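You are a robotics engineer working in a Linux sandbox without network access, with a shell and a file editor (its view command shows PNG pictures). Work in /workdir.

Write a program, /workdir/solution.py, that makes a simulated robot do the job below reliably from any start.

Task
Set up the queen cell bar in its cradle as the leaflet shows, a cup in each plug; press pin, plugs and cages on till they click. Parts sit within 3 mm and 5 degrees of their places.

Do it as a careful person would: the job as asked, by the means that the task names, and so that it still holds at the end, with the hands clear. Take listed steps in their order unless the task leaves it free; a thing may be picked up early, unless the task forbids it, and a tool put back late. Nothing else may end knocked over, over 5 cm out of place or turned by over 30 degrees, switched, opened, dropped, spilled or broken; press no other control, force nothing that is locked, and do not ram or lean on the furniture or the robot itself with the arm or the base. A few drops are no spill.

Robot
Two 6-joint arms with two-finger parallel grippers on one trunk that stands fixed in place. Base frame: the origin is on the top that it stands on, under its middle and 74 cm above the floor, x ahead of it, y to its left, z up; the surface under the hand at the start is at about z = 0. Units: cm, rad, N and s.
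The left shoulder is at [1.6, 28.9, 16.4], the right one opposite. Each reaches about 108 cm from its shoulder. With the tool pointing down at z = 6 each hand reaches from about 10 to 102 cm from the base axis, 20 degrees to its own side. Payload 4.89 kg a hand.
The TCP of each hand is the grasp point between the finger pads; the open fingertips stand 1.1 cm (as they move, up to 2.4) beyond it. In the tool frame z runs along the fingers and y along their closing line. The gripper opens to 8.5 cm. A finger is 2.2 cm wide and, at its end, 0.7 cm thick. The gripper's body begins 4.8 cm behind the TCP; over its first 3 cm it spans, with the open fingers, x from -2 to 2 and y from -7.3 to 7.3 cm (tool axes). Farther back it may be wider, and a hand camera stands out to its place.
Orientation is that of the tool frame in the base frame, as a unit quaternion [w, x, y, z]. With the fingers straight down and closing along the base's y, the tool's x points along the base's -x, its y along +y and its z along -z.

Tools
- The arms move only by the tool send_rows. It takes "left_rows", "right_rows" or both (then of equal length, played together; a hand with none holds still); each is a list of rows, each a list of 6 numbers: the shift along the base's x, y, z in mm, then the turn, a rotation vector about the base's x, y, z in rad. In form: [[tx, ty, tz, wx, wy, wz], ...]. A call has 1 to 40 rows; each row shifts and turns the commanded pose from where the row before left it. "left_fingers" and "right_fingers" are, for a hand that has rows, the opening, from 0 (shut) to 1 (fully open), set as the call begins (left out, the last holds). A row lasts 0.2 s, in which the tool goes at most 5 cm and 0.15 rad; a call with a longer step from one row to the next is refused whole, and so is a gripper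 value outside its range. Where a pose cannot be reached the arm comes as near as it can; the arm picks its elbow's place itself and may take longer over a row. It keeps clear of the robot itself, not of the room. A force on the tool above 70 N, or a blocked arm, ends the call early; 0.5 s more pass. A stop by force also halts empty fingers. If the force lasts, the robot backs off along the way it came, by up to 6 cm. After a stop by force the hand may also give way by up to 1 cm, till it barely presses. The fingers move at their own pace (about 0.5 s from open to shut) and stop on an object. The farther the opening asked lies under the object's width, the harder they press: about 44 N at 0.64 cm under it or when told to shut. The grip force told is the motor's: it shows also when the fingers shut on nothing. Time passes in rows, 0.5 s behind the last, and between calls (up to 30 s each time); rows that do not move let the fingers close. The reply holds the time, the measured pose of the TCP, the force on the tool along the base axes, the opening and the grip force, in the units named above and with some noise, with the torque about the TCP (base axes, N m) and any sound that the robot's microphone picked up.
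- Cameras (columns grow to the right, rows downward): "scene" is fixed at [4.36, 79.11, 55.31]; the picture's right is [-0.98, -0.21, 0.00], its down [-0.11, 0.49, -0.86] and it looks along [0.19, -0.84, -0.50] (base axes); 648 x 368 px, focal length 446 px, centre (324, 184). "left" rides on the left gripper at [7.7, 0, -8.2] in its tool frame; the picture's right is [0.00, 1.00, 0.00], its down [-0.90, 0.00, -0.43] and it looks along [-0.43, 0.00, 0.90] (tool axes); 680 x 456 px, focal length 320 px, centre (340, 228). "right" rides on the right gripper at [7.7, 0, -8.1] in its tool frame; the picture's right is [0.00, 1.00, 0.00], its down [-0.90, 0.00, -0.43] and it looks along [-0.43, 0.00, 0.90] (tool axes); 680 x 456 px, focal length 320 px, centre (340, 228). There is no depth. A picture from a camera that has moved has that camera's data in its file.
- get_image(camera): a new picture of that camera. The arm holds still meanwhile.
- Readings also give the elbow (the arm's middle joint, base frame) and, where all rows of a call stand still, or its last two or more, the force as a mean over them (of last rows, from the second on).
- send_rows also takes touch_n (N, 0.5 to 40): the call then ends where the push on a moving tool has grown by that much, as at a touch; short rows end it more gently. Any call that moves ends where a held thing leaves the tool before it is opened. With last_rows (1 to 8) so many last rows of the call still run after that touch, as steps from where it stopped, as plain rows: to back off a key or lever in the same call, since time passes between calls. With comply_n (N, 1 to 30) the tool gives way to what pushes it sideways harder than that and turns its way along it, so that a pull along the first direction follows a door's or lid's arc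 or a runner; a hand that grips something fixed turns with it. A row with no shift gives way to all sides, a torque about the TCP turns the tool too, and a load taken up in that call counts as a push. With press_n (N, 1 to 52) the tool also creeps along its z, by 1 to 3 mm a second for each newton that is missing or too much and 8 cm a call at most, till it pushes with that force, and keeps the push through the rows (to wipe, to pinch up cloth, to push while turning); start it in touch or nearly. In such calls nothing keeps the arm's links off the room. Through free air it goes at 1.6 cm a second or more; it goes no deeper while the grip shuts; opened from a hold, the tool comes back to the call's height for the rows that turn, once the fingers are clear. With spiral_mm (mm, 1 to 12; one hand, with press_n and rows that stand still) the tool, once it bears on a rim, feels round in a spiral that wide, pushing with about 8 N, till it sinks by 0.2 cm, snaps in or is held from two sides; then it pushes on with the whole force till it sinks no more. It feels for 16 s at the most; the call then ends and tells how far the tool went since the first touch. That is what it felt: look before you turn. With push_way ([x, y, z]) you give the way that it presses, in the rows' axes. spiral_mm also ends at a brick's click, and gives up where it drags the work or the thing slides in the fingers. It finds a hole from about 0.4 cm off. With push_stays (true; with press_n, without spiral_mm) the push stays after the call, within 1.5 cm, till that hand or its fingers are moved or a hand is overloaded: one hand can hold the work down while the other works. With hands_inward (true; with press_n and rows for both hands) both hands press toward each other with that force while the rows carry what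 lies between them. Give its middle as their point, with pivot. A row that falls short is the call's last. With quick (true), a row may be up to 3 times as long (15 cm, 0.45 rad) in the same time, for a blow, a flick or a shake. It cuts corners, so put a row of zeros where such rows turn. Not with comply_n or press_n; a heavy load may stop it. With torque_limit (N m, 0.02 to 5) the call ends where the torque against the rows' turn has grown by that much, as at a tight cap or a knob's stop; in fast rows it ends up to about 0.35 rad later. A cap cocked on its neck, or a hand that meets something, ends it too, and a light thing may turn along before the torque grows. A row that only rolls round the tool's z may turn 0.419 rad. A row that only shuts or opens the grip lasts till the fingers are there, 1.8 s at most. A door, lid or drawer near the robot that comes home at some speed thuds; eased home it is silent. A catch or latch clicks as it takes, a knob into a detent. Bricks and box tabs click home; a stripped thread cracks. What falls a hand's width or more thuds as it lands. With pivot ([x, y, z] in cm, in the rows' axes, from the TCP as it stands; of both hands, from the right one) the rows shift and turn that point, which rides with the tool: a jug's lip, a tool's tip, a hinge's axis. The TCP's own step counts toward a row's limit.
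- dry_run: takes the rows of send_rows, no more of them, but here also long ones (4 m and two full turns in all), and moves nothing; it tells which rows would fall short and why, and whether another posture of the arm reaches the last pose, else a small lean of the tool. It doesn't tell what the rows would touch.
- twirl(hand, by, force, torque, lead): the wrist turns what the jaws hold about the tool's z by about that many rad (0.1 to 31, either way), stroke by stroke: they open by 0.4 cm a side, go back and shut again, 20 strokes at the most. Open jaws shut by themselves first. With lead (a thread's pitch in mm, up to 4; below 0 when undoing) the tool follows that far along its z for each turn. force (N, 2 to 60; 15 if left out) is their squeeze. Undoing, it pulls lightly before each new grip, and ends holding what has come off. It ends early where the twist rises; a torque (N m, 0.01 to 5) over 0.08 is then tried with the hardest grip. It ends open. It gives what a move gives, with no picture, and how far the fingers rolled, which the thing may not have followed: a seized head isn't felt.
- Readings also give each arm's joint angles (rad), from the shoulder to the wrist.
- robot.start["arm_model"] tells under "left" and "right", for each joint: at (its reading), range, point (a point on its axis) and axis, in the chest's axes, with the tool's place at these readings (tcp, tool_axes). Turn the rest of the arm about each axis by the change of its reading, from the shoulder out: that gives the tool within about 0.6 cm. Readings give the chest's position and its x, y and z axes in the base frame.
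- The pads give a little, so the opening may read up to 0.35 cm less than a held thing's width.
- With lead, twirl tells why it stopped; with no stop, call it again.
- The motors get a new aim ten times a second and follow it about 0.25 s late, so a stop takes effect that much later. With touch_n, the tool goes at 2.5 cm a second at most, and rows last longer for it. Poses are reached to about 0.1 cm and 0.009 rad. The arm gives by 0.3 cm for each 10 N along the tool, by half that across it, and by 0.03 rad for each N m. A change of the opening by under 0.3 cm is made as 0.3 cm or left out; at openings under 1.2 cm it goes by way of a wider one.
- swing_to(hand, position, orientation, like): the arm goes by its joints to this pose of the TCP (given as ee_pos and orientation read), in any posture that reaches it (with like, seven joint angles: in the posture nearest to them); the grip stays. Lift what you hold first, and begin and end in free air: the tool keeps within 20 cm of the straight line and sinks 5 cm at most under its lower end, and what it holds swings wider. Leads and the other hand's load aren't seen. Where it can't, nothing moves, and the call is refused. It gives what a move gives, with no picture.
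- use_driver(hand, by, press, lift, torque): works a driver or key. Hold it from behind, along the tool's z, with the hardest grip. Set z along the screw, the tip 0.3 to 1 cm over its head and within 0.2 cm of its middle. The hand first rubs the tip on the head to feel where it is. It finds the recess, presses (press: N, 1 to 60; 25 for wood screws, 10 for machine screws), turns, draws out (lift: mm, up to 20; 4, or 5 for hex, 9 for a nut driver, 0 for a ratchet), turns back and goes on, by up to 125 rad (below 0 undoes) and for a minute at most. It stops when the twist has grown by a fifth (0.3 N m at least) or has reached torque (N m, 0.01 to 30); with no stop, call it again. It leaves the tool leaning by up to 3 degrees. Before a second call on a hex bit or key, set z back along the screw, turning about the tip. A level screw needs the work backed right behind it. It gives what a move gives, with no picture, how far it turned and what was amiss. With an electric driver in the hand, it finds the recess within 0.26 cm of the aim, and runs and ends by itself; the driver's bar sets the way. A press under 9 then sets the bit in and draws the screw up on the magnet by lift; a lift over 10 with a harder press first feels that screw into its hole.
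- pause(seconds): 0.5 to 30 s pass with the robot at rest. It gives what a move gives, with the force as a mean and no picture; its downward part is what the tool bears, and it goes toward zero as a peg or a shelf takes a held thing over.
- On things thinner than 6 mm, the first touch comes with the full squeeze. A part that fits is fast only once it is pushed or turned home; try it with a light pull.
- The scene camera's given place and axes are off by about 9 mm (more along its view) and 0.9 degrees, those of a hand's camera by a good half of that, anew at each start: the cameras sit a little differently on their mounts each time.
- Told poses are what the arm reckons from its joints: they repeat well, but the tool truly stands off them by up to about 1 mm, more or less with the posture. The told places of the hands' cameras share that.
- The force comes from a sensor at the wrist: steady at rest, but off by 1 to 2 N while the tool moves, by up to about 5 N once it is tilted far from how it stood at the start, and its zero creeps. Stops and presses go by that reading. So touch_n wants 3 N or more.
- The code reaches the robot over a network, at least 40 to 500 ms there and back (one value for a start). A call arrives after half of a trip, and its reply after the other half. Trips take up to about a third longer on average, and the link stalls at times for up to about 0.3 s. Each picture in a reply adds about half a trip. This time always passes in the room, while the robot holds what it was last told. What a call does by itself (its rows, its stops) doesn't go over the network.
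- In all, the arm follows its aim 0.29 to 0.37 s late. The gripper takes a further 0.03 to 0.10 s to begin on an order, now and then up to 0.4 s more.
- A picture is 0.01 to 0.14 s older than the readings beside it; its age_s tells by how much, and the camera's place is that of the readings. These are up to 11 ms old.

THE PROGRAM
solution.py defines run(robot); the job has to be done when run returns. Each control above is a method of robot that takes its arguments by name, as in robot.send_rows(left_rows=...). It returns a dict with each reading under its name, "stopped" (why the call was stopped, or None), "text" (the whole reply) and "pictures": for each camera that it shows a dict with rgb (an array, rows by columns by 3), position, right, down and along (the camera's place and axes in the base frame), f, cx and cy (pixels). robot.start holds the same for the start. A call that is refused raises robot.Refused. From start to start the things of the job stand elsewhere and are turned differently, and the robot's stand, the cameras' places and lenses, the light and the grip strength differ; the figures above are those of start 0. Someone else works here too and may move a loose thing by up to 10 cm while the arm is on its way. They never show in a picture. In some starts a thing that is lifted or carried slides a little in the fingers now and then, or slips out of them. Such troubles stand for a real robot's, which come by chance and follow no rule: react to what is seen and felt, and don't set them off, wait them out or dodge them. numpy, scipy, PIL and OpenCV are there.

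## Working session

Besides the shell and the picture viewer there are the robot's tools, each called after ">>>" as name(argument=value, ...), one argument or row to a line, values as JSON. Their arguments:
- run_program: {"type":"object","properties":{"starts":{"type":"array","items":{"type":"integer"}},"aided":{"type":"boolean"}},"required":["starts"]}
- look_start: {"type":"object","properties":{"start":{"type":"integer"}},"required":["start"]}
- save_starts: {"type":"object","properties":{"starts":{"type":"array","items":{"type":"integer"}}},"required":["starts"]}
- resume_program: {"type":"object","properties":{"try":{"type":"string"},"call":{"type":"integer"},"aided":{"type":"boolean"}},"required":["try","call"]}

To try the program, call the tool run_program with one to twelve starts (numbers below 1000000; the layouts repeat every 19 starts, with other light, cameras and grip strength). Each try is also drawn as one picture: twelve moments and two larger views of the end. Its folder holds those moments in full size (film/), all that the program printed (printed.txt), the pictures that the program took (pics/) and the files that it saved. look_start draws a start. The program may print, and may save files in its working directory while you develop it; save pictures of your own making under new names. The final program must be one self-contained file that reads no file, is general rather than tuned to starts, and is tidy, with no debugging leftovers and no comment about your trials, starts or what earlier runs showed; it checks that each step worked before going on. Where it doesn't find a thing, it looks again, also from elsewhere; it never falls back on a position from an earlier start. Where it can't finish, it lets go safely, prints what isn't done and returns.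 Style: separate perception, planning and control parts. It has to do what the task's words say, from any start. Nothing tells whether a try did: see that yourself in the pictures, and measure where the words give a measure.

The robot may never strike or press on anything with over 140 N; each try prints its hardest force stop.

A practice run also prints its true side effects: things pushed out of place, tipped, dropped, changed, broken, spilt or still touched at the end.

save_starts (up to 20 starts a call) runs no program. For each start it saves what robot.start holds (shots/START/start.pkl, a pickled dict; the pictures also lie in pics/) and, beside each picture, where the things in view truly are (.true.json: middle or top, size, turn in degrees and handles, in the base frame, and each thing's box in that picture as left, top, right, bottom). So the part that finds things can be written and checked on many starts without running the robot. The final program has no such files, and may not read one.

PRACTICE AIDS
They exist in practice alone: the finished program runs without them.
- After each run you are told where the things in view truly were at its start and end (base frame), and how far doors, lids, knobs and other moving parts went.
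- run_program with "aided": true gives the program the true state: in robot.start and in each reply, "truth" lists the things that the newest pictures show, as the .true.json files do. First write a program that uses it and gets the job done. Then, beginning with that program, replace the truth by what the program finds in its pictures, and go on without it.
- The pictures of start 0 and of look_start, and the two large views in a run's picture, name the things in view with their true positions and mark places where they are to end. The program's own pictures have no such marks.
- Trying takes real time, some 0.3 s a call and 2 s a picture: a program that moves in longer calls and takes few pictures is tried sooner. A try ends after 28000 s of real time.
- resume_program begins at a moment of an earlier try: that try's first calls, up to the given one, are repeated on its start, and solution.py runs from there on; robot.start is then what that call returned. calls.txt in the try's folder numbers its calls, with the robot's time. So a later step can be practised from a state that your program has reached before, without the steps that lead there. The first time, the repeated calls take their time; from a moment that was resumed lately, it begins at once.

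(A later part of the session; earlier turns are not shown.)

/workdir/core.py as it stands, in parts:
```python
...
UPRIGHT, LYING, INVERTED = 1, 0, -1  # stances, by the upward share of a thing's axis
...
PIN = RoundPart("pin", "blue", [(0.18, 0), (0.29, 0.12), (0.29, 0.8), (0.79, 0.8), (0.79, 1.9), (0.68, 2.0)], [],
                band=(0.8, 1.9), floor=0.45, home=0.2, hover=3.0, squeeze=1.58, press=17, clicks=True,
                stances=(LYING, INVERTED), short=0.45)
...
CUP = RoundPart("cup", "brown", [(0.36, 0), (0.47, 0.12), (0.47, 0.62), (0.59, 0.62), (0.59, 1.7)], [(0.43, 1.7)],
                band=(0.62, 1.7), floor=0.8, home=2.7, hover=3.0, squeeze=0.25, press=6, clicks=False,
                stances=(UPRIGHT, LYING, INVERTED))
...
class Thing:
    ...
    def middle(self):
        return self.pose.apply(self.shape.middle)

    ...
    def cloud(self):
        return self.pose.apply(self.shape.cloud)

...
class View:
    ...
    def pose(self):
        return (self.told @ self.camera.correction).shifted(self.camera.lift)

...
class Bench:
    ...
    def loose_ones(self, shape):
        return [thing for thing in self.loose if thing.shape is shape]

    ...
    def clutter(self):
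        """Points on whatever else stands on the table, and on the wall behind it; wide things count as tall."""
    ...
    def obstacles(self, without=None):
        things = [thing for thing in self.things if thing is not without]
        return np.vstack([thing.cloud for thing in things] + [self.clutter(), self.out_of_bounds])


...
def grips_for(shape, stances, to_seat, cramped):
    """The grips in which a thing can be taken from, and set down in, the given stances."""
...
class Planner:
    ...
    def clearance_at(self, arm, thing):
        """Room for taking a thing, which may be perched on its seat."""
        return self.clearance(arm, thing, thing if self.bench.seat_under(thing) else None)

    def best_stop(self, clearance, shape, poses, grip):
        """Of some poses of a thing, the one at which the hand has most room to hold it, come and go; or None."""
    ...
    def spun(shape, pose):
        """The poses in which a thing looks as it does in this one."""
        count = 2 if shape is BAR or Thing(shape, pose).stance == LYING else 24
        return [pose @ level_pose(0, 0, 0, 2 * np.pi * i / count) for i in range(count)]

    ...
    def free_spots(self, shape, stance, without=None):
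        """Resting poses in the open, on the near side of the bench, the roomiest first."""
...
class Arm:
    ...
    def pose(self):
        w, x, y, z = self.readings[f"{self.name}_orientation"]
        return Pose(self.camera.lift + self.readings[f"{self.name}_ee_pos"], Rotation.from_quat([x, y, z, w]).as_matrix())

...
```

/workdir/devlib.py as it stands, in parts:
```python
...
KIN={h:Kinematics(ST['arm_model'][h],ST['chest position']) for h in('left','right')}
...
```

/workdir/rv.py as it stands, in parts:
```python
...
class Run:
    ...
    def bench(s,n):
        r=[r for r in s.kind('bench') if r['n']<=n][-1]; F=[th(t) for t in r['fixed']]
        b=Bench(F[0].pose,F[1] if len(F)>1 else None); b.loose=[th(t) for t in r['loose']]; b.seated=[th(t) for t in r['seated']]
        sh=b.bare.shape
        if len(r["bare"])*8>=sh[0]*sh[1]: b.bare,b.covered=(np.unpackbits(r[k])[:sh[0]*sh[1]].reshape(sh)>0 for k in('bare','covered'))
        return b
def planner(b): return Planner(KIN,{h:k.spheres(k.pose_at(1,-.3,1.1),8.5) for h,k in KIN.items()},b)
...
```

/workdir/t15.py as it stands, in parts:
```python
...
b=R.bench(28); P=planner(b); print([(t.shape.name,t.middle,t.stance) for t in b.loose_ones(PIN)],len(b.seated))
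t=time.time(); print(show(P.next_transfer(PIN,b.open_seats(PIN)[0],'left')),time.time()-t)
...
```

>>> run_program(
  starts=[0,4,14,32,33,12,28,25],
  aided=true,
)

```text
start 0: the program ran to its end; ended at 1335 s after 689 calls; force stops 0; side effects: none; picture: runs/026_start0/film.png
truly, at the start (base frame, cm): cell bar middle [21.9, -23.5, 0.9], turned 77.0 degrees; cell cup middle [48.3, 0.6, 0.9], turned -151.0 degrees; cell cup middle [47.1, 9.3, 0.9], turned 25.0 degrees; cell cup middle [20.2, 26.3, 0.9], turned -109.0 degrees; cell cup middle [29.5, 31.5, 0.9], turned 136.0 degrees; cup plug middle [17.1, 4.7, 1.1], turned 133.0 degrees; queen cage middle [51.1, -25.8, 1.5], turned -92.0 degrees; cup plug middle [29.3, 35.8, 1.1], turned -63.0 degrees; queen cage middle [32.6, -23.8, 1.5], turned -165.0 degrees; cup plug middle [15.9, 31.4, 1.1], turned 176.0 degrees; queen cage middle [58.0, -29.9, 1.5], turned -69.0 degrees; cup plug middle [43.4, 16.0, 1.1], turned -178.0 degrees; queen cage middle [27.4, -46.1, 1.5], turned -34.0 degrees; year pin middle [41.7, -35.8, 0.8], turned -63.0 degrees; leaflet middle [65.7, -0.8, 13.3], turned -85.0 degrees
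truly, at the end (base frame, cm): cell bar middle [37.5, 0.0, 3.5], turned -90.0 degrees; cell cup middle [37.5, -9.4, 6.2], turned -169.0 degrees; cell cup middle [37.5, 9.6, 6.2], turned -32.0 degrees; cell cup middle [37.5, -3.5, 6.2], turned -68.0 degrees; cell cup middle [37.5, 3.6, 6.2], turned 90.0 degrees; cup plug middle [37.5, 9.5, 4.8], turned 145.0 degrees; queen cage middle [37.5, -9.5, 7.2], turned 60.0 degrees; cup plug middle [37.5, -3.5, 4.8], turned -4.0 degrees; queen cage middle [37.5, 9.5, 7.2], turned -94.0 degrees; cup plug middle [37.5, 3.5, 4.8], turned -124.0 degrees; queen cage middle [37.5, 3.5, 7.2], turned -8.0 degrees; cup plug middle [37.5, -9.5, 4.8], turned -117.0 degrees; queen cage middle [37.5, -3.5, 7.2], turned 61.0 degrees; year pin middle [37.5, 0.0, 3.8], turned -141.0 degrees
INJECT drop bar [31.6 -8.7  5.1]
While seating a bar: the arm was held up on its way.
While seating a bar: it is not where it was seen.
While seating a pin: it lies otherwise than planned for.
INJECT drop pin [ 29.3 -12.2   6.8]
While seating a pin: the arm was held up on its way.
INJECT drop plug [35.2 -7.9  7.4]
While seating a plug: the arm was held up on its way.
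INJECT drop cup [39.4 -0.9  8.1]
While seating a cup: the arm was held up on its way.
INJECT drop cage [ 41.6 -13.4  12.5]
While seating a cage: the arm was held up on its way.
While seating a cage: it lies otherwise than planned for.
The cell bar is set up.

start 4: the program ran to its end; ended at 460 s after 226 calls; force stops 0; side effects: none; picture: runs/026_start4/film.png
truly, at the start (base frame, cm): cell bar middle [22.6, -12.1, 0.9], turned 62.0 degrees; cell cup middle [55.7, 19.1, 0.9], turned 100.0 degrees; cup plug middle [24.7, 5.6, 1.1], turned -41.0 degrees; queen cage middle [44.3, -16.1, 1.5], turned 60.0 degrees; cup plug middle [30.2, 9.2, 1.1], turned 129.0 degrees; queen cage middle [31.1, -44.3, 1.5], turned 159.0 degrees; cup plug middle [38.0, 25.7, 1.1], turned 116.0 degrees; queen cage middle [43.1, -28.8, 1.5], turned 12.0 degrees; cup plug middle [23.4, 15.5, 1.1], turned -111.0 degrees; queen cage middle [45.5, -38.7, 1.5], turned 172.0 degrees; year pin middle [24.9, -32.8, 0.8], turned -72.0 degrees; leaflet middle [63.9, -19.5, 13.3], turned -96.0 degrees; top bar middle [49.9, 50.5, 0.9], turned -90.0 degrees; top bar middle [44.6, 50.5, 0.9], turned -90.0 degrees; top bar middle [39.3, 50.5, 0.9], turned -90.0 degrees; bottom bar middle [34.0, 51.0, 0.5], turned -90.0 degrees
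truly, at the end (base frame, cm): cell bar middle [37.5, -10.0, 3.5], turned -90.0 degrees; cup plug middle [24.7, 5.6, 1.1], turned -41.0 degrees; queen cage middle [16.0, -1.8, 1.5], turned 131.0 degrees; cup plug middle [30.2, 9.2, 1.1], turned 129.0 degrees; queen cage middle [31.1, -44.3, 1.5], turned 159.0 degrees; cup plug middle [38.0, 25.7, 1.1], turned 116.0 degrees; queen cage middle [43.1, -28.8, 1.5], turned 12.0 degrees; cup plug middle [23.4, 15.5, 1.1], turned -111.0 degrees; queen cage middle [45.5, -38.7, 1.5], turned 172.0 degrees; year pin middle [21.9, -41.1, 0.8], turned -173.0 degrees
INJECT drop bar [ 37.6 -10.    6.1]
While seating a bar: the arm was held up on its way.
While seating a pin: the fingers shut to 0.00 cm on what should be 1.58 cm wide.
While seating a pin: no hand has room to take it.
While seating a pin: no hand has room to take it.
While seating a pin: no hand has room to take it.
While seating a pin: no hand has room to take it.
While seating a pin: no hand has room to take it.
While seating a pin: no hand has room to take it.
While seating a pin: no hand has room to take it.
While seating a pin: no hand has room to take it.
While seating a pin: no hand has room to take it.
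While seating a pin: no hand has room to take it.
While seating a pin: no hand has room to take it.
While seating a pin: no hand has room to take it.
While seating a pin: no hand has room to take it.
While seating a pin: no hand has room to take it.
Stopped: a pin could not be seated.  Not seated: 1 x pin, 4 x plug, 4 x cup, 4 x cage.

start 14: the program ran to its end; ended at 788 s after 457 calls; force stops 0; side effects: none; picture: runs/026_start14/film.png
truly, at the start (base frame, cm): cell bar middle [18.7, -0.7, 0.9], turned -119.0 degrees; cell cup middle [18.1, 22.1, 0.9], turned -82.0 degrees; cell cup middle [42.0, 14.9, 0.9], turned 114.0 degrees; cup plug middle [45.4, 39.0, 1.1], turned 158.0 degrees; queen cage middle [41.5, -21.7, 1.5], turned 102.0 degrees; cup plug middle [32.6, 21.4, 1.1], turned -91.0 degrees; cup plug middle [27.1, 24.6, 1.1], turned -15.0 degrees; queen cage middle [46.2, -10.2, 1.5], turned -134.0 degrees; cup plug middle [10.3, 27.5, 1.1], turned 170.0 degrees; queen cage middle [42.5, -34.7, 1.5], turned -177.0 degrees; year pin middle [24.9, -22.6, 0.8], turned 170.0 degrees; leaflet middle [62.5, -9.4, 13.3], turned -91.0 degrees
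truly, at the end (base frame, cm): cell bar middle [32.5, -5.0, 3.5], turned -90.0 degrees; cell cup middle [32.5, -14.5, 6.2], turned -87.0 degrees; cell cup middle [32.5, -1.5, 6.1], turned -52.0 degrees; cell cup middle [32.6, -8.5, 6.1], turned 84.0 degrees; cell cup middle [43.0, -4.1, 0.6], turned 119.0 degrees; cup plug middle [32.5, -14.5, 4.8], turned 83.0 degrees; queen cage middle [41.5, -21.7, 1.5], turned 102.0 degrees; cup plug middle [32.5, -1.5, 4.8], turned -136.0 degrees; queen cage middle [27.0, -47.5, 1.5], turned -106.0 degrees; cup plug middle [32.5, -8.5, 4.8], turned -76.0 degrees; queen cage middle [46.2, -10.2, 1.5], turned -134.0 degrees; cup plug middle [32.5, 4.5, 4.8], turned -129.0 degrees; queen cage middle [42.5, -34.7, 1.5], turned -177.0 degrees; year pin middle [32.5, -5.0, 3.8], turned 120.0 degrees
INJECT drop bar [32.6 -5.   6.1]
While seating a bar: the arm was held up on its way.
INJECT drop pin [32.2 -6.8  9.9]
While seating a pin: the arm was held up on its way.
INJECT drop cup [35.5 -5.9  7. ]
While seating a cup: the arm was held up on its way.
While seating a cup: no hand has room to take it.
While seating a cup: no hand has room to take it.
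While seating a cup: no hand has room to take it.
While seating a cup: no hand has room to take it.
While seating a cup: no hand has room to take it.
While seating a cup: no hand has room to take it.
While seating a cup: no hand has room to take it.
While seating a cup: no hand has room to take it.
While seating a cup: no hand has room to take it.
While seating a cup: no hand has room to take it.
While seating a cup: no hand has room to take it.
While seating a cup: no hand has room to take it.
While seating a cup: no hand has room to take it.
While seating a cup: no hand has room to take it.
While seating a cup: no hand has room to take it.
While seating a cup: no hand has room to take it.
Stopped: a cup could not be seated.  Not seated: 1 x cup, 4 x cage.

start 32: the program ran to its end; ended at 870 s after 591 calls; force stops 0; side effects: none; picture: runs/026_start32/film.png
truly, at the start (base frame, cm): cell bar middle [12.6, -24.2, 0.9], turned -148.0 degrees; cup plug middle [24.5, 19.7, 1.1], turned 65.0 degrees; queen cage middle [42.6, -49.2, 1.5], turned -167.0 degrees; cup plug middle [62.9, 18.4, 1.1], turned 103.0 degrees; queen cage middle [35.6, -35.2, 1.5], turned 161.0 degrees; cup plug middle [46.8, 19.5, 1.1], turned 45.0 degrees; queen cage middle [39.6, -41.0, 1.5], turned -177.0 degrees; cup plug middle [18.4, 0.5, 1.1], turned 151.0 degrees; queen cage middle [53.6, -54.0, 1.5], turned -3.0 degrees; year pin middle [44.7, -21.7, 0.8], turned -85.0 degrees; leaflet middle [58.6, -15.8, 13.3], turned -88.0 degrees
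truly, at the end (base frame, cm): cell bar middle [37.5, -10.0, 3.5], turned -90.0 degrees; cell cup middle [37.5, -6.6, 6.2], turned 100.0 degrees; cell cup middle [37.5, -0.6, 6.2], turned -77.0 degrees; cell cup middle [37.5, -13.6, 6.2], turned -110.0 degrees; cup plug middle [37.5, -0.5, 4.8], turned -109.0 degrees; queen cage middle [37.5, -13.5, 7.2], turned 76.0 degrees; cup plug middle [37.5, -6.5, 4.8], turned 43.0 degrees; queen cage middle [37.5, -6.5, 7.2], turned 71.0 degrees; cup plug middle [37.5, -19.5, 4.8], turned 0.0 degrees; queen cage middle [37.5, -0.5, 7.2], turned 71.0 degrees; cup plug middle [37.5, -13.5, 4.8], turned 136.0 degrees; queen cage middle [37.5, -19.5, 7.2], turned 59.0 degrees; year pin middle [37.5, -10.0, 3.8], turned 91.0 degrees
INJECT drop plug [30.1 11.   5.7]
While seating a plug: the arm was held up on its way.
INJECT drop cup [29.4 -6.9  6. ]
While seating a cup: the arm was held up on its way.
The cell bar is set up.

start 33: the program ran to its end; ended at 966 s after 667 calls; force stops 0; side effects: none; picture: runs/026_start33/film.png
truly, at the start (base frame, cm): cell bar middle [18.7, -0.7, 0.9], turned -119.0 degrees; cell cup middle [18.1, 22.1, 0.9], turned -82.0 degrees; cell cup middle [42.0, 14.9, 0.9], turned 114.0 degrees; cell cup middle [40.1, -12.6, 0.9], turned 21.0 degrees; cup plug middle [45.4, 39.0, 1.1], turned 158.0 degrees; queen cage middle [41.5, -21.7, 1.5], turned 102.0 degrees; cup plug middle [32.6, 21.4, 1.1], turned -91.0 degrees; queen cage middle [27.0, -47.5, 1.5], turned -106.0 degrees; cup plug middle [27.1, 24.6, 1.1], turned -15.0 degrees; queen cage middle [46.2, -10.2, 1.5], turned -134.0 degrees; cup plug middle [10.3, 27.5, 1.1], turned 170.0 degrees;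 queen cage middle [42.5, -34.7, 1.5], turned -177.0 degrees; year pin middle [24.9, -22.6, 0.8], turned 170.0 degrees; leaflet middle [62.5, -9.4, 13.3], turned -91.0 degrees
truly, at the end (base frame, cm): cell bar middle [32.5, -5.0, 3.5], turned -90.0 degrees; cell cup middle [32.5, 4.6, 6.2], turned 92.0 degrees; cell cup middle [32.5, -1.5, 6.2], turned -81.0 degrees; cell cup middle [32.5, -8.5, 6.2], turned -10.0 degrees; queen cage middle [32.5, -1.5, 7.2], turned 92.0 degrees; cup plug middle [32.5, -8.5, 4.8], turned -46.0 degrees; queen cage middle [32.5, -8.5, 7.2], turned 30.0 degrees; cup plug middle [32.5, 4.5, 4.8], turned -167.0 degrees; queen cage middle [32.5, -14.5, 7.2], turned -1.0 degrees; cup plug middle [32.5, -1.5, 4.8], turned -114.0 degrees; queen cage middle [32.5, 4.5, 7.2], turned 61.0 degrees; year pin middle [32.5, -5.0, 3.8], turned -40.0 degrees
INJECT drop pin [ 31.4 -10.7   9.5]
While seating a pin: the arm was held up on its way.
INJECT drop plug [30.3  1.1  7.8]
While seating a plug: the arm was held up on its way.
INJECT drop cup [ 33.9 -11.2   8.4]
While seating a cup: the arm was held up on its way.
While seating a cup: it lies otherwise than planned for.
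INJECT drop cage [34.8 -6.1 15.3]
While seating a cage: the arm was held up on its way.
The cell bar is set up.

start 12: the program ran to its end; ended at 1139 s after 679 calls; force stops 0; side effects: none; picture: runs/026_start12/film.png
truly, at the start (base frame, cm): cell bar middle [44.1, -27.1, 0.9], turned -97.0 degrees; cell cup middle [8.7, -15.7, 0.9], turned 38.0 degrees; cell cup middle [21.0, -19.8, 0.9], turned -84.0 degrees; cell cup middle [22.7, -5.8, 0.9], turned -159.0 degrees; cell cup middle [16.0, -30.7, 0.9], turned -1.0 degrees; cup plug middle [35.5, 7.2, 1.1], turned 119.0 degrees; queen cage middle [12.4, -74.4, 1.5], turned 97.0 degrees; cup plug middle [17.6, -25.5, 1.1], turned 89.0 degrees; queen cage middle [14.7, -62.3, 1.5], turned 94.0 degrees; cup plug middle [25.8, -29.7, 1.1], turned -38.0 degrees; queen cage middle [17.0, -51.1, 1.5], turned -118.0 degrees; cup plug middle [47.7, 1.7, 1.1], turned 59.0 degrees; queen cage middle [43.9, -60.8, 1.5], turned -5.0 degrees; year pin middle [42.5, -50.1, 0.8], turned 49.0 degrees; top bar middle [44.9, 25.5, 0.9], turned -90.0 degrees; top bar middle [39.6, 25.5, 0.9], turned -90.0 degrees
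truly, at the end (base frame, cm): cell bar middle [32.5, -35.0, 3.5], turned -90.0 degrees; cell cup middle [32.6, -44.4, 6.2], turned -144.0 degrees; cell cup middle [32.6, -38.5, 6.2], turned 126.0 degrees; cup plug middle [32.5, -31.5, 4.8], turned -31.0 degrees; queen cage middle [32.5, -38.5, 7.2], turned 35.0 degrees; cup plug middle [32.5, -25.5, 4.8], turned 13.0 degrees; queen cage middle [32.5, -25.5, 7.2], turned 19.0 degrees; cup plug middle [32.5, -44.5, 4.8], turned -83.0 degrees; queen cage middle [32.5, -31.5, 7.2], turned 35.0 degrees; cup plug middle [32.5, -38.5, 4.8], turned -45.0 degrees; queen cage middle [32.5, -44.5, 7.2], turned 149.0 degrees; year pin middle [32.5, -35.0, 3.8], turned -89.0 degrees
INJECT drop bar [ 38.3 -30.9   4.8]
While seating a bar: the arm was held up on its way.
INJECT drop cup [ 24.6 -26.2   9.2]
While seating a cup: the arm was held up on its way.
INJECT drop cage [ 38.8 -51.1  12.2]
While seating a cage: the arm was held up on its way.
The cell bar is set up.

start 28: the program ran to its end; ended at 1011 s after 688 calls; force stops 0; side effects: none; picture: runs/026_start28/film.png
truly, at the start (base frame, cm): cell bar middle [13.9, -3.5, 0.9], turned -111.0 degrees; cell cup middle [46.0, 27.0, 0.9], turned -30.0 degrees; cell cup middle [50.5, -6.4, 0.9], turned 101.0 degrees; cup plug middle [27.1, 41.5, 1.1], turned 136.0 degrees; queen cage middle [50.3, -24.1, 1.5], turned 2.0 degrees; cup plug middle [53.0, 28.3, 1.1], turned -177.0 degrees; queen cage middle [20.1, -30.0, 1.5], turned 158.0 degrees; cup plug middle [35.8, 35.3, 1.1], turned 175.0 degrees; queen cage middle [46.0, 12.6, 1.5], turned 38.0 degrees; cup plug middle [32.1, 20.9, 1.1], turned -127.0 degrees; queen cage middle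 [41.5, -20.9, 1.5], turned -80.0 degrees; year pin middle [42.6, -13.8, 0.8], turned -151.0 degrees; leaflet middle [66.8, 8.9, 13.3], turned -90.0 degrees
truly, at the end (base frame, cm): cell bar middle [37.5, 0.0, 3.5], turned -90.0 degrees; cell cup middle [37.5, 9.5, 6.2], turned 1.0 degrees; cell cup middle [37.5, 3.5, 6.2], turned 23.0 degrees; cell cup middle [37.5, -3.5, 6.2], turned 168.0 degrees; cell cup middle [37.5, -9.5, 6.2], turned 55.0 degrees; cup plug middle [37.5, 3.5, 4.8], turned 105.0 degrees; queen cage middle [37.5, -9.5, 7.2], turned -149.0 degrees; cup plug middle [37.5, 9.5, 4.8], turned -105.0 degrees; queen cage middle [37.5, 9.5, 7.2], turned 41.0 degrees; cup plug middle [37.5, -3.5, 4.8], turned -141.0 degrees; queen cage middle [37.5, 3.5, 7.2], turned 76.0 degrees; cup plug middle [37.5, -9.5, 4.8], turned -128.0 degrees; queen cage middle [37.5, -3.5, 7.2], turned 28.0 degrees; year pin middle [37.5, 0.0, 3.8], turned 121.0 degrees
INJECT drop bar [25.7 -1.8  4.8]
While seating a bar: the arm was held up on its way.
INJECT drop pin [39.6 -3.8  9.7]
While seating a pin: the arm was held up on its way.
INJECT drop plug [44.4  7.6  7.7]
While seating a plug: the arm was held up on its way.
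INJECT drop cup [40.8  5.1  7.1]
While seating a cup: the arm was held up on its way.
INJECT drop cage [37.4 -9.5 12.7]
While seating a cage: the arm was held up on its way.
The cell bar is set up.

start 25: the program ran to its end; ended at 1259 s after 671 calls; force stops 0; side effects: none; picture: runs/026_start25/film.png
truly, at the start (base frame, cm): cell bar middle [20.1, 0.2, 0.9], turned -98.0 degrees; cell cup middle [49.0, -3.6, 0.9], turned -100.0 degrees; cell cup middle [33.9, 45.2, 0.9], turned 152.0 degrees; cell cup middle [26.1, 20.4, 0.9], turned -174.0 degrees; cell cup middle [32.8, 40.6, 0.9], turned -162.0 degrees; cup plug middle [49.1, 24.9, 1.1], turned -51.0 degrees; queen cage middle [28.6, -11.0, 1.5], turned -110.0 degrees; cup plug middle [44.6, 26.0, 1.1], turned 12.0 degrees; queen cage middle [38.5, -23.5, 1.5], turned 51.0 degrees; cup plug middle [37.4, 22.5, 1.1], turned 95.0 degrees; queen cage middle [25.9, -43.5, 1.5], turned 161.0 degrees; cup plug middle [47.1, 12.3, 1.1], turned -55.0 degrees; queen cage middle [49.6, -20.2, 1.5], turned -94.0 degrees; year pin middle [42.6, -14.9, 0.8], turned -18.0 degrees; leaflet middle [64.7, 6.6, 13.3], turned -95.0 degrees
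truly, at the end (base frame, cm): cell bar middle [37.5, 0.0, 3.5], turned 90.0 degrees; cell cup middle [37.5, -9.5, 6.2], turned -117.0 degrees; cell cup middle [37.5, 9.5, 6.2], turned 151.0 degrees; cell cup middle [37.6, -3.5, 6.2], turned -174.0 degrees; cell cup middle [37.5, 3.5, 6.2], turned 139.0 degrees; cup plug middle [37.5, -9.5, 4.8], turned -141.0 degrees; queen cage middle [37.5, -3.5, 7.2], turned 45.0 degrees; cup plug middle [37.5, 9.5, 4.8], turned -40.0 degrees; queen cage middle [37.5, 3.5, 7.2], turned 52.0 degrees; cup plug middle [37.5, 3.5, 4.8], turned 51.0 degrees; queen cage middle [37.5, 9.5, 7.2], turned 16.0 degrees; cup plug middle [37.5, -3.5, 4.8], turned -113.0 degrees; queen cage middle [37.5, -9.5, 7.2], turned 46.0 degrees; year pin middle [37.5, 0.0, 3.8], turned 59.0 degrees
INJECT drop bar [27.1  0.1  4.6]
While seating a bar: the arm was held up on its way.
INJECT drop plug [40.3  4.7  7.8]
While seating a plug: the arm was held up on its way.
While seating a plug: the fingers shut to 1.30 cm on what should be 2.10 cm wide.
INJECT drop cup [35.5 22.7  9.1]
While seating a cup: the arm was held up on its way.
INJECT drop cage [37.5  3.6 16.3]
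While seating a cage: the arm was held up on its way.
The cell bar is set up.
```

```bash
cd /workdir; grep -v touch_n runs/026_start4/log.txt | cut -c1-260 | sed -n 4,75p
```

```text
  putting_aside cage [ 44.26 -16.3    1.5 ] [ 0.47  0.89 -0.  ] 4s right m=3.15 to [13.45 -4.55  1.5 ] [0.71 0.71 0.  ]
    send 90.7 right {'right_fingers': 0.4894117647058824} -> [8.5, -13.18, 60.04] F [0.3, 0.0, -0.2] w 4.1 0.1 {} 
    send 96.5 right {'right_fingers': 0.4894117647058824} -> [46.09, -13.07, 8.03] F [1.6, 0.0, 0.4] w 4.1 0.0 {} 
  locate_resting #19 cage off [ 0.  0.  0. -0.  0.  0.] sup 0.69 ev 2.92 st 0 0.0s err [-0.04 -0.17  0.  ] true [44.3, -16.1, 1.5] yaw 60.0 tilt 91 
  locate_resting #19 cage off [ 0.05  0.08 -0.   -0.    0.    0.  ] sup 0.61 ev -0.64 st 0 0.0s err [ 0.  -0.1  0. ] true [44.3, -16.1, 1.5] yaw 60.0 tilt 91 
    send 98.2 right {'right_fingers': 0.4894117647058824} -> [46.09, -13.07, 8.03] F [1.4, 0.1, 0.3] w 4.1 0.2 {} 
    send 109.6 right {'right_fingers': 0.25411764705882356} -> [44.64, -15.61, 2.81] F [1.4, 0.3, 0.5] w 2.96 31.3 {} 
  locate_held #20 cage off [ 0.02 -0.05 -0.   -0.    0.01 -0.  ] sup 0.62 ev 1.61 st 0 0.1s err [-0.06 -0.18 -0.02] true [16.1, -1.9, 4.5] yaw 94.0 tilt 91 GUESS err [-0.08 -0.13 -0.02] 
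    send 122.5 right {'right_fingers': 0.4894117647058824} -> [16.56, -1.53, 2.78] F [1.5, -0.3, 0.1] w 4.14 0.0 {} 
PLAN t=124.0 bar seat [ 37.52 -10.05   2.6 ] loose 1/14 0.1s right seat at [ 22.68 -12.11   0.5 ] st 1 m=3.86 g=-0.00 w=2.5 pick [62.  0.] 1.94 o=3.8 place [90.  0.] 1.91 o=3.8
    send 125.6 right {'right_fingers': 0.44705882352941173} -> [18.64, 0.58, 7.97] F [0.8, 0.3, 0.3] w 3.84 0.0 {} 
  locate_resting #22 bar off [-0.03 -0.01  0.   -0.    0.    0.  ] sup 0.72 ev 30.34 st 1 0.1s err [ 0.05 -0.02  0.  ] true [22.6, -12.1, 0.9] yaw 62.0 tilt 0 
    send 139.4 right {'right_fingers': 0.21176470588235294} -> [22.69, -12.14, 2.56] F [-0.4, -0.2, 0.4] w 2.47 28.0 {} 
    send 144.2 right {'right_fingers': 0.47058823529411764} -> [37.62, -10.04, 8.12] F [0.0, 0.3, 0.4] w 4.03 0.1 {} 
    send 146.0 right {'right_fingers': 0.21176470588235294} -> [37.62, -10.04, 8.11] F [0.0, 0.1, 0.2] w 1.82 0.0 {} 
SETBACK 146.0 #22 the arm was held up on its way
FALLEN bar [ 37.58 -10.04   6.05] #22
    send 151.9 right {'right_fingers': 1.0} -> [42.27, -7.33, 22.36] F [0.5, 0.3, -0.1] w 8.51 0.3 {} 
  find_anyhow bar [23, 24, 25] 6s [ 37.97 -10.04   3.53] axis [-0.4   0.    0.92] err [ 0.01 -0.04 -0.  ] true [37.8, -10.0, 3.9] yaw 90.0 tilt 24
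  search_round bar [ 37.58 -10.04   6.05] 1 5 -> True #25 ['[ 37.97 -10.04   3.53] st 1 err [ 0.01 -0.04 -0.  ] true [37.8, -10.0, 3.9] yaw 90.0 tilt 24']
PLAN t=164.1 bar seat [ 37.52 -10.05   2.6 ] loose 1/14 0.8s right seat at [ 37.97 -10.04   3.53] st 1 m=2.31 g=-0.00 w=2.5 pick [90.  0.] 0.49 o=3.8 place [-90.   0.] 1.82 o=3.8
    send 173.2 right {'right_fingers': 0.44705882352941173} -> [31.35, -5.82, 21.69] F [0.7, 0.1, -0.1] w 3.84 0.1 {} 
  locate_resting #26 bar off [-0.02  0.06  0.    0.   -0.    0.  ] sup 0.68 ev 26.74 st 1 0.1s err [-0.01  0.02 -0.  ] true [37.8, -10.0, 3.9] yaw 90.0 tilt 24 
    send 188.9 right {'right_fingers': 0.21176470588235294} -> [37.01, -10.02, 5.4] F [-2.9, -0.2, 1.2] w 2.51 28.7 {} 
  locate_held #27 bar off [-0.26  0.08  0.   -0.   -0.    0.  ] sup 0.55 ev 11.11 st 1 0.1s err [-0.01 -0.01  0.08] true [37.6, -10.0, 6.6] yaw -90.0 tilt 1 GUESS err [-0.1  -0.01 -0.18] 
    send 206.4 right {'press_n': 11.5, 'push_way': [0, 0, -1], 'spiral_mm': 3} -> [37.52, -9.98, 4.93] F [0.1, 0.6, 1.9] w 2.51 28.7 {'the right tool went since the first touch': [-0.07, 0.05, -0.77]} stopped in row 3 (right hand): it sank and bears again, or 
  press_home bar ok=True h=-0.26 clicked=False lateral [-0.11  0.07]
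    send 207.9 right {'right_fingers': 0.44705882352941173} -> [37.52, -9.98, 4.93] F [0.0, 0.3, 0.4] w 3.84 0.1 {} 
    send 215.7 right {'right_fingers': 1.0} -> [42.38, -7.3, 17.91] F [0.5, 0.4, -0.3] w 8.51 0.1 {} 
  bar seen [28, 29, 30] off [-0.02 -0.02 -0.03  0.    0.   -0.  ] sup 0.78 in=True rise -0.02 err [ 0.05 -0.07 -0.03] true [37.5, -10.0, 3.5] yaw -90.0 tilt 0
  bar seen [31, 32, 33] off [-0.01 -0.02 -0.05 -0.    0.   -0.  ] sup 0.77 in=True rise -0.03 err [ 0.04 -0.05 -0.05] true [37.5, -10.0, 3.5] yaw -90.0 tilt 0
check_bar True #33
check_cups 0 #33
PLAN t=242.7 pin seat [ 37.52 -10.05   2.8 ] loose 1/13 0.4s right seat at [ 24.95 -32.84   0.79] st 0 m=1.90 g=-1.06 w=1.58 pick [-73. -35.] 1.52 o=2.9 place [-90.  55.] 1.44 o=2.9
    send 245.2 right {'right_fingers': 0.3388235294117647} -> [34.18, -7.72, 18.37] F [1.1, -0.2, -0.2] w 2.89 0.1 {} 
  locate_resting #34 pin off [ 0. -0. -0.  0.  0.  0.] sup 0.72 ev 2.59 st 0 0.0s err [ 0.06 -0.09 -0.01] true [24.9, -32.8, 0.8] yaw -72.0 tilt 90 
  locate_resting #34 pin off [-0.22  0.65 -0.    0.    0.    0.01] sup 0.50 ev 0.63 st 0 0.0s err [-0.16  0.56 -0.01] true [24.9, -32.8, 0.8] yaw -72.0 tilt 90 
    send 259.5 right {'right_fingers': 0.0} -> [24.38, -31.33, 2.62] F [2.0, -0.2, 0.5] w 0.0 28.5 {} 
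SETBACK 259.5 #34 the fingers shut to 0.00 cm on what should be 1.58 cm wide
    send 261.0 right {'right_fingers': 0.3388235294117647} -> [24.38, -31.33, 2.62] F [2.0, -0.2, 0.6] w 2.89 0.1 {} 
  clearing pin [ 21.85 -41.22   0.79] [-0.12  0.99  0.  ] 0s None
PLAN t=262.6 pin seat [ 37.52 -10.05   2.8 ] loose 1/13 11.8s None
    send 289.0 right {'right_fingers': 1.0} -> [24.58, -46.04, 14.36] F [-0.5, 1.3, 0.5] w 8.47 0.0 {} 
  search_round pin [ 21.85 -41.22   0.79] 1 5 -> True #36 ['[ 21.89 -41.16   0.79] st 0 err [-0.01 -0.06 -0.01] true [21.9, -41.1, 0.8] yaw -173.0 tilt 90']
SETBACK 289.0 #36 no hand has room to take it
  clearing pin [ 21.89 -41.16   0.79] [-0.1  1.   0. ] 0s None
PLAN t=289.0 pin seat [ 37.52 -10.05   2.8 ] loose 1/13 11.2s None
  search_round pin [ 21.89 -41.16   0.79] 1 5 -> True #37 ['[ 21.9  -41.17   0.79] st 0 err [-0.   -0.07 -0.01] true [21.9, -41.1, 0.8] yaw -173.0 tilt 90']
SETBACK 301.8 #37 no hand has room to take it
  clearing pin [ 21.9  -41.17   0.79] [-0.13  0.99  0.  ] 0s None
PLAN t=301.8 pin seat [ 37.52 -10.05   2.8 ] loose 1/13 11.0s None
  search_round pin [ 21.9  -41.17   0.79] 1 5 -> True #38 ['[ 21.89 -41.15   0.79] st 0 err [-0.01 -0.05 -0.01] true [21.9, -41.1, 0.8] yaw -173.0 tilt 90']
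SETBACK 314.2 #38 no hand has room to take it
  clearing pin [ 21.89 -41.15   0.79] [-0.12  0.99  0.  ] 0s None
PLAN t=314.2 pin seat [ 37.52 -10.05   2.8 ] loose 1/13 11.3s None
  search_round pin [ 21.89 -41.15   0.79] 1 5 -> True #39 ['[ 21.9  -41.14   0.79] st 0 err [ 0.   -0.04 -0.01] true [21.9, -41.1, 0.8] yaw -173.0 tilt 90']
SETBACK 327.0 #39 no hand has room to take it
  clearing pin [ 21.9  -41.14   0.79] [-0.09  1.    0.  ] 0s None
PLAN t=327.0 pin seat [ 37.52 -10.05   2.8 ] loose 1/13 11.6s None
  search_round pin [ 21.9  -41.14   0.79] 1 5 -> True #40 ['[ 21.89 -41.16   0.79] st 0 err [-0.01 -0.06 -0.01] true [21.9, -41.1, 0.8] yaw -173.0 tilt 90']
SETBACK 339.9 #40 no hand has room to take it
  clearing pin [ 21.89 -41.16   0.79] [-0.11  0.99  0.  ] 0s None
PLAN t=339.9 pin seat [ 37.52 -10.05   2.8 ] loose 1/13 11.7s None
  search_round pin [ 21.89 -41.16   0.79] 1 5 -> True #41 ['[ 21.89 -41.15   0.79] st 0 err [-0.01 -0.05 -0.01] true [21.9, -41.1, 0.8] yaw -173.0 tilt 90']
SETBACK 353.0 #41 no hand has room to take it
  clearing pin [ 21.89 -41.15   0.79] [-0.11  0.99  0.  ] 0s None
PLAN t=353.0 pin seat [ 37.52 -10.05   2.8 ] loose 1/13 11.2s None
  search_round pin [ 21.89 -41.15   0.79] 1 5 -> True #42 ['[ 21.91 -41.17   0.79] st 0 err [ 0.01 -0.07 -0.01] true [21.9, -41.1, 0.8] yaw -173.0 tilt 90']
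SETBACK 365.6 #42 no hand has room to take it
  clearing pin [ 21.91 -41.17   0.79] [-0.13  0.99  0.  ] 0s None
PLAN t=365.6 pin seat [ 37.52 -10.05   2.8 ] loose 1/13 11.2s None
  search_round pin [ 21.91 -41.17   0.79] 1 5 -> True #43 ['[ 21.91 -41.18   0.79] st 0 err [ 0.01 -0.08 -0.01] true [21.9, -41.1, 0.8] yaw -173.0 tilt 90']
```

```bash
cd /workdir && n=$(grep -n "FALLEN cup" runs/026_start14/log.txt | cut -d: -f1); tail -n +$n runs/026_start14/log.txt | grep -v touch_n | cut -c1-240 | grep -E "PLAN|SETB|FALL|search|clear|aside|anyhow|right" | grep -v send | head -30; n=$(grep -n "fingers shut" runs/026_start25/log.txt | cut -d: -f1); sed -n "$((n-12)),$((n+8))p" runs/026_start25/log.txt | cut -c1-240
```

```text
FALLEN cup [32.5  -1.53  9.03] #56
  search_round cup [32.5  -1.53  9.03] 2 5 -> True #57 ['[43.   -4.13  0.59] st 0 err [ 0.   -0.03 -0.01] true [43.0, -4.1, 0.6] yaw 119.0 tilt 90']
PLAN t=666.1 cup seat [32.49 -1.49  5.3 ] loose 2/6 0.3s left seat at [18.09 22.1   0.85] st 1 m=3.60 g=-0.29 w=1.18 pick [-45.  15.] 1.95 o=2.5 place [-15.  15.] 1.94 o=2.5
  clearing cup [42.95 -4.13  0.59] [0.88 0.47 0.  ] 0s None
PLAN t=707.0 cup seat [32.49  4.51  5.3 ] loose 1/5 2.4s None
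  search_round cup [42.95 -4.13  0.59] 1 5 -> True #66 ['[42.99 -4.09  0.59] st 0 err [-0.01  0.01 -0.01] true [43.0, -4.1, 0.6] yaw 119.0 tilt 90']
SETBACK 714.2 #66 no hand has room to take it
  clearing cup [42.99 -4.09  0.59] [0.88 0.48 0.  ] 0s None
PLAN t=714.2 cup seat [32.49  4.51  5.3 ] loose 1/5 2.2s None
  search_round cup [42.99 -4.09  0.59] 1 5 -> True #67 ['[42.96 -4.12  0.59] st 0 err [-0.04 -0.02 -0.01] true [43.0, -4.1, 0.6] yaw 119.0 tilt 90']
SETBACK 718.9 #67 no hand has room to take it
  clearing cup [42.96 -4.12  0.59] [0.89 0.46 0.  ] 0s None
PLAN t=718.9 cup seat [32.49  4.51  5.3 ] loose 1/5 2.1s None
  search_round cup [42.96 -4.12  0.59] 1 5 -> True #68 ['[42.99 -4.1   0.59] st 0 err [-0.01 -0.   -0.01] true [43.0, -4.1, 0.6] yaw 119.0 tilt 90']
SETBACK 723.3 #68 no hand has room to take it
  clearing cup [42.99 -4.1   0.59] [0.88 0.48 0.  ] 0s None
PLAN t=723.3 cup seat [32.49  4.51  5.3 ] loose 1/5 2.1s None
  search_round cup [42.99 -4.1   0.59] 1 5 -> True #69 ['[42.97 -4.11  0.59] st 0 err [-0.03 -0.01 -0.01] true [43.0, -4.1, 0.6] yaw 119.0 tilt 90']
SETBACK 727.7 #69 no hand has room to take it
  clearing cup [42.97 -4.11  0.59] [0.88 0.47 0.  ] 0s None
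PLAN t=727.7 cup seat [32.49  4.51  5.3 ] loose 1/5 2.1s None
  search_round cup [42.97 -4.11  0.59] 1 5 -> True #70 ['[42.98 -4.09  0.59] st 0 err [-0.02  0.01 -0.01] true [43.0, -4.1, 0.6] yaw 119.0 tilt 90']
SETBACK 732.2 #70 no hand has room to take it
  clearing cup [42.98 -4.09  0.59] [0.88 0.47 0.  ] 0s None
PLAN t=732.2 cup seat [32.49  4.51  5.3 ] loose 1/5 2.2s None
  search_round cup [42.98 -4.09  0.59] 1 5 -> True #71 ['[43.01 -4.09  0.59] st 0 err [ 0.01  0.01 -0.01] true [43.0, -4.1, 0.6] yaw 119.0 tilt 90']
SETBACK 736.8 #71 no hand has room to take it
  clearing cup [43.01 -4.09  0.59] [0.88 0.47 0.  ] 0s None
PLAN t=736.8 cup seat [32.49  4.51  5.3 ] loose 1/5 2.2s None
  search_round cup [43.01 -4.09  0.59] 1 5 -> True #72 ['[43.01 -4.1   0.59] st 0 err [ 0.01  0.   -0.01] true [43.0, -4.1, 0.6] yaw 119.0 tilt 90']
    send 465.2 left {'press_n': 24.2, 'push_way': [0, 0, -1], 'spiral_mm': 3} -> [37.56, -9.6, 6.96] F [-0.8, -0.2, 1.2] w 2.09 22.0 {'the left tool went since the first touch': [0.02, -0.14, -0.59], 'heard': 'snap'} stopped in row 3 (left 
  press_home plug ok=True h=-0.03 clicked=True lateral [ 0.03 -0.11]
    send 467.0 left {'left_fingers': 0.4} -> [37.56, -9.6, 6.96] F [0.0, 0.0, -1.1] w 3.35 0.0 {} 
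PLAN t=469.1 plug seat [37.52 -3.52  3.7 ] loose 3/11 0.6s left seat at [47.05 12.36  1.1 ] st 1 m=3.41 g=-0.48 w=2.1 pick [-15.  -0.] 1.95 o=3.4 place [-75.   0.] 1.94 o=3.4
    send 475.1 left {'left_fingers': 0.4} -> [47.08, 12.38, 9.19] F [0.2, 0.2, -0.6] w 3.35 0.0 {} 
  locate_resting #45 plug off [ 0. -0.  0.  0.  0. -0.] sup 0.81 ev 2.13 st 1 0.1s err [-0.01  0.03  0.  ] true [47.1, 12.3, 1.1] yaw -55.0 tilt 0 
  locate_resting #45 plug off [ 0.03 -0.01  0.    0.    0.   -0.  ] sup 0.60 ev 1.02 st -1 0.1s err [0.02 0.02 0.  ] true [47.1, 12.3, 1.1] yaw -55.0 tilt 0 
    send 477.8 left {'left_fingers': 0.4} -> [47.08, 12.38, 9.19] F [0.2, -0.1, -0.6] w 3.35 0.1 {} 
    send 481.9 left {'touch_n': 6} -> [47.06, 12.37, 4.24] F [0.7, 0.2, -0.6] w 3.35 0.0 {} 
    send 484.0 left {'touch_n': 5} -> [47.1, 12.34, 3.19] F [0.2, 0.2, 0.2] w 3.35 0.1 {} 
    send 485.5 left {'touch_n': 5} -> [47.09, 12.36, 3.34] F [0.6, 0.1, -0.4] w 3.35 0.0 {} 
    send 487.3 left {'left_fingers': 0.15294117647058825} -> [47.07, 12.4, 3.31] F [0.5, 0.3, -0.7] w 1.3 0.0 {} 
SETBACK 487.3 #45 the fingers shut to 1.30 cm on what should be 2.10 cm wide
    send 489.2 left {'left_fingers': 0.4} -> [47.07, 12.4, 3.31] F [0.4, 0.4, -0.3] w 3.35 0.1 {} 
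PLAN t=491.1 plug seat [37.52 -3.52  3.7 ] loose 3/11 0.5s left seat at [51.58 20.68  1.1 ] st 1 m=3.41 g=-0.48 w=2.1 pick [-15.   0.] 1.95 o=3.4 place [-75.   0.] 1.94 o=3.4
    send 496.2 left {'left_fingers': 0.4} -> [51.5, 20.68, 9.26] F [-0.2, -0.6, -1.0] w 3.35 0.0 {} 
  locate_resting #47 plug off [-0. -0.  0. -0. -0. -0.] sup 0.80 ev 2.10 st 1 0.1s err [-0.03  0.03  0.  ] true [51.6, 20.7, 1.1] yaw -54.0 tilt 0 
  locate_resting #47 plug off [ 0.04 -0.01  0.    0.    0.   -0.  ] sup 0.60 ev 1.04 st -1 0.1s err [0.01 0.02 0.  ] true [51.6, 20.7, 1.1] yaw -54.0 tilt 0 
    send 498.8 left {'left_fingers': 0.4} -> [51.5, 20.68, 9.26] F [-0.1, -0.8, -0.8] w 3.35 0.1 {} 
    send 503.1 left {'touch_n': 6} -> [51.54, 20.73, 4.24] F [0.5, 0.3, -0.2] w 3.35 0.1 {} 
    send 505.1 left {'touch_n': 5} -> [51.62, 20.83, 3.19] F [0.3, -0.3, -0.1] w 3.35 0.1 {} 
```

```bash
cd /workdir && cat > t28.py <<'EOF'
from rv import *
for d,n,shape in (('026_start4',40,PIN),('026_start14',70,CUP)):
    R=Run(d); b=R.bench(n); P=planner(b); t=b.loose_ones(shape)[-1]
    pts=b.obstacles(t); near=pts[np.linalg.norm(pts[:,:2]-t.middle[:2],axis=1)<7]; cl=b.clutter()
    print(d,t.middle,t.pose.axis,'near',len(near),np.linalg.norm(pts[:,:2]-t.middle[:2],axis=1).min(),'clutter',np.linalg.norm(cl[:,:2]-t.middle[:2],axis=1).min())
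    for st in ((LYING,),(LYING,LYING),(LYING,UPRIGHT)):
      for arm in KIN:
        C=P.clearance_at(arm,t)
        for cr in (False,True):
            G=grips_for(shape,st,len(st)==1,cr); ok=[(g,P.best_stop(C,shape,P.spun(shape,t.pose),g)) for g in G]
            print(st,arm,cr,len(G),sum(1 for g,s in ok if s),[round(s.merit,1) for g,s in ok if s][:8])
    for stance in shape.stances[:2]:
        sp=P.free_spots(shape,stance,t); print(stance,len(sp),[p.p[:2] for p in sp[::8]])
    im=np.zeros(b.bare.shape+(3,),np.uint8); im[b.bare]=(80,120,80); im[b.covered&~b.bare]=(0,0,255)
    for x in b.things:
        for p in x.cloud[::5]: im[int((p[0]+14)/.4),int((p[1]+90)/.4)]=(255,255,255)
    cv2.imwrite(f'v/map_{d}.png',cv2.resize(im[::-1,::-1],None,fx=3,fy=3,interpolation=0))
EOF
python t28.py
```

```text
026_start4 [ 21.886 -41.157   0.79 ] [-0.112  0.994  0.   ] near 195 6.26907932836207 clutter 14.262447161358343
(0,) left False 13 0 []
(0,) left True 17 0 []
(0,) right False 13 0 []
(0,) right True 17 0 []
(0, 0) left False 29 0 []
(0, 0) left True 191 0 []
(0, 0) right False 29 0 []
(0, 0) right True 191 0 []
(0, 1) left False 13 0 []
(0, 1) left True 38 0 []
(0, 1) right False 13 0 []
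(0, 1) right True 38 0 []
0 24 [array([23., -8.]), array([ 23., -20.]), array([27., 24.])]
-1 3 [array([24., -8.])]
026_start14 [42.978 -4.09   0.59 ] [0.884 0.467 0.   ] near 460 4.982714688953093 clutter 20.63608436136092
(0,) left False 2 0 []
(0,) left True 0 0 []
(0,) right False 2 0 []
(0,) right True 0 0 []
(0, 0) left False 29 14 [np.float64(0.4), np.float64(1.9), np.float64(1.9), np.float64(1.7), np.float64(1.8), np.float64(1.8), np.float64(1.8), np.float64(1.4)]
(0, 0) left True 132 67 [np.float64(0.8), np.float64(1.0), np.float64(1.2), np.float64(1.2), np.float64(1.1), np.float64(0.1), np.float64(0.1), np.float64(1.9)]
(0, 0) right False 29 8 [np.float64(0.5), np.float64(1.9), np.float64(1.9), np.float64(1.7), np.float64(1.9), np.float64(1.9), np.float64(1.9), np.float64(1.9)]
(0, 0) right True 132 33 [np.float64(0.9), np.float64(1.1), np.float64(1.3), np.float64(1.3), np.float64(1.1), np.float64(0.2), np.float64(0.1), np.float64(1.9)]
(0, 1) left False 11 3 [np.float64(1.9), np.float64(1.8), np.float64(1.3)]
(0, 1) left True 13 3 [np.float64(1.9), np.float64(1.8), np.float64(1.8)]
(0, 1) right False 11 1 [np.float64(1.9)]
(0, 1) right True 13 1 [np.float64(1.9)]
1 3 [array([20.,  0.])]
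0 24 [array([19.15,  0.  ]), array([ 19.15, -12.  ]), array([19.15, 12.  ])]
```

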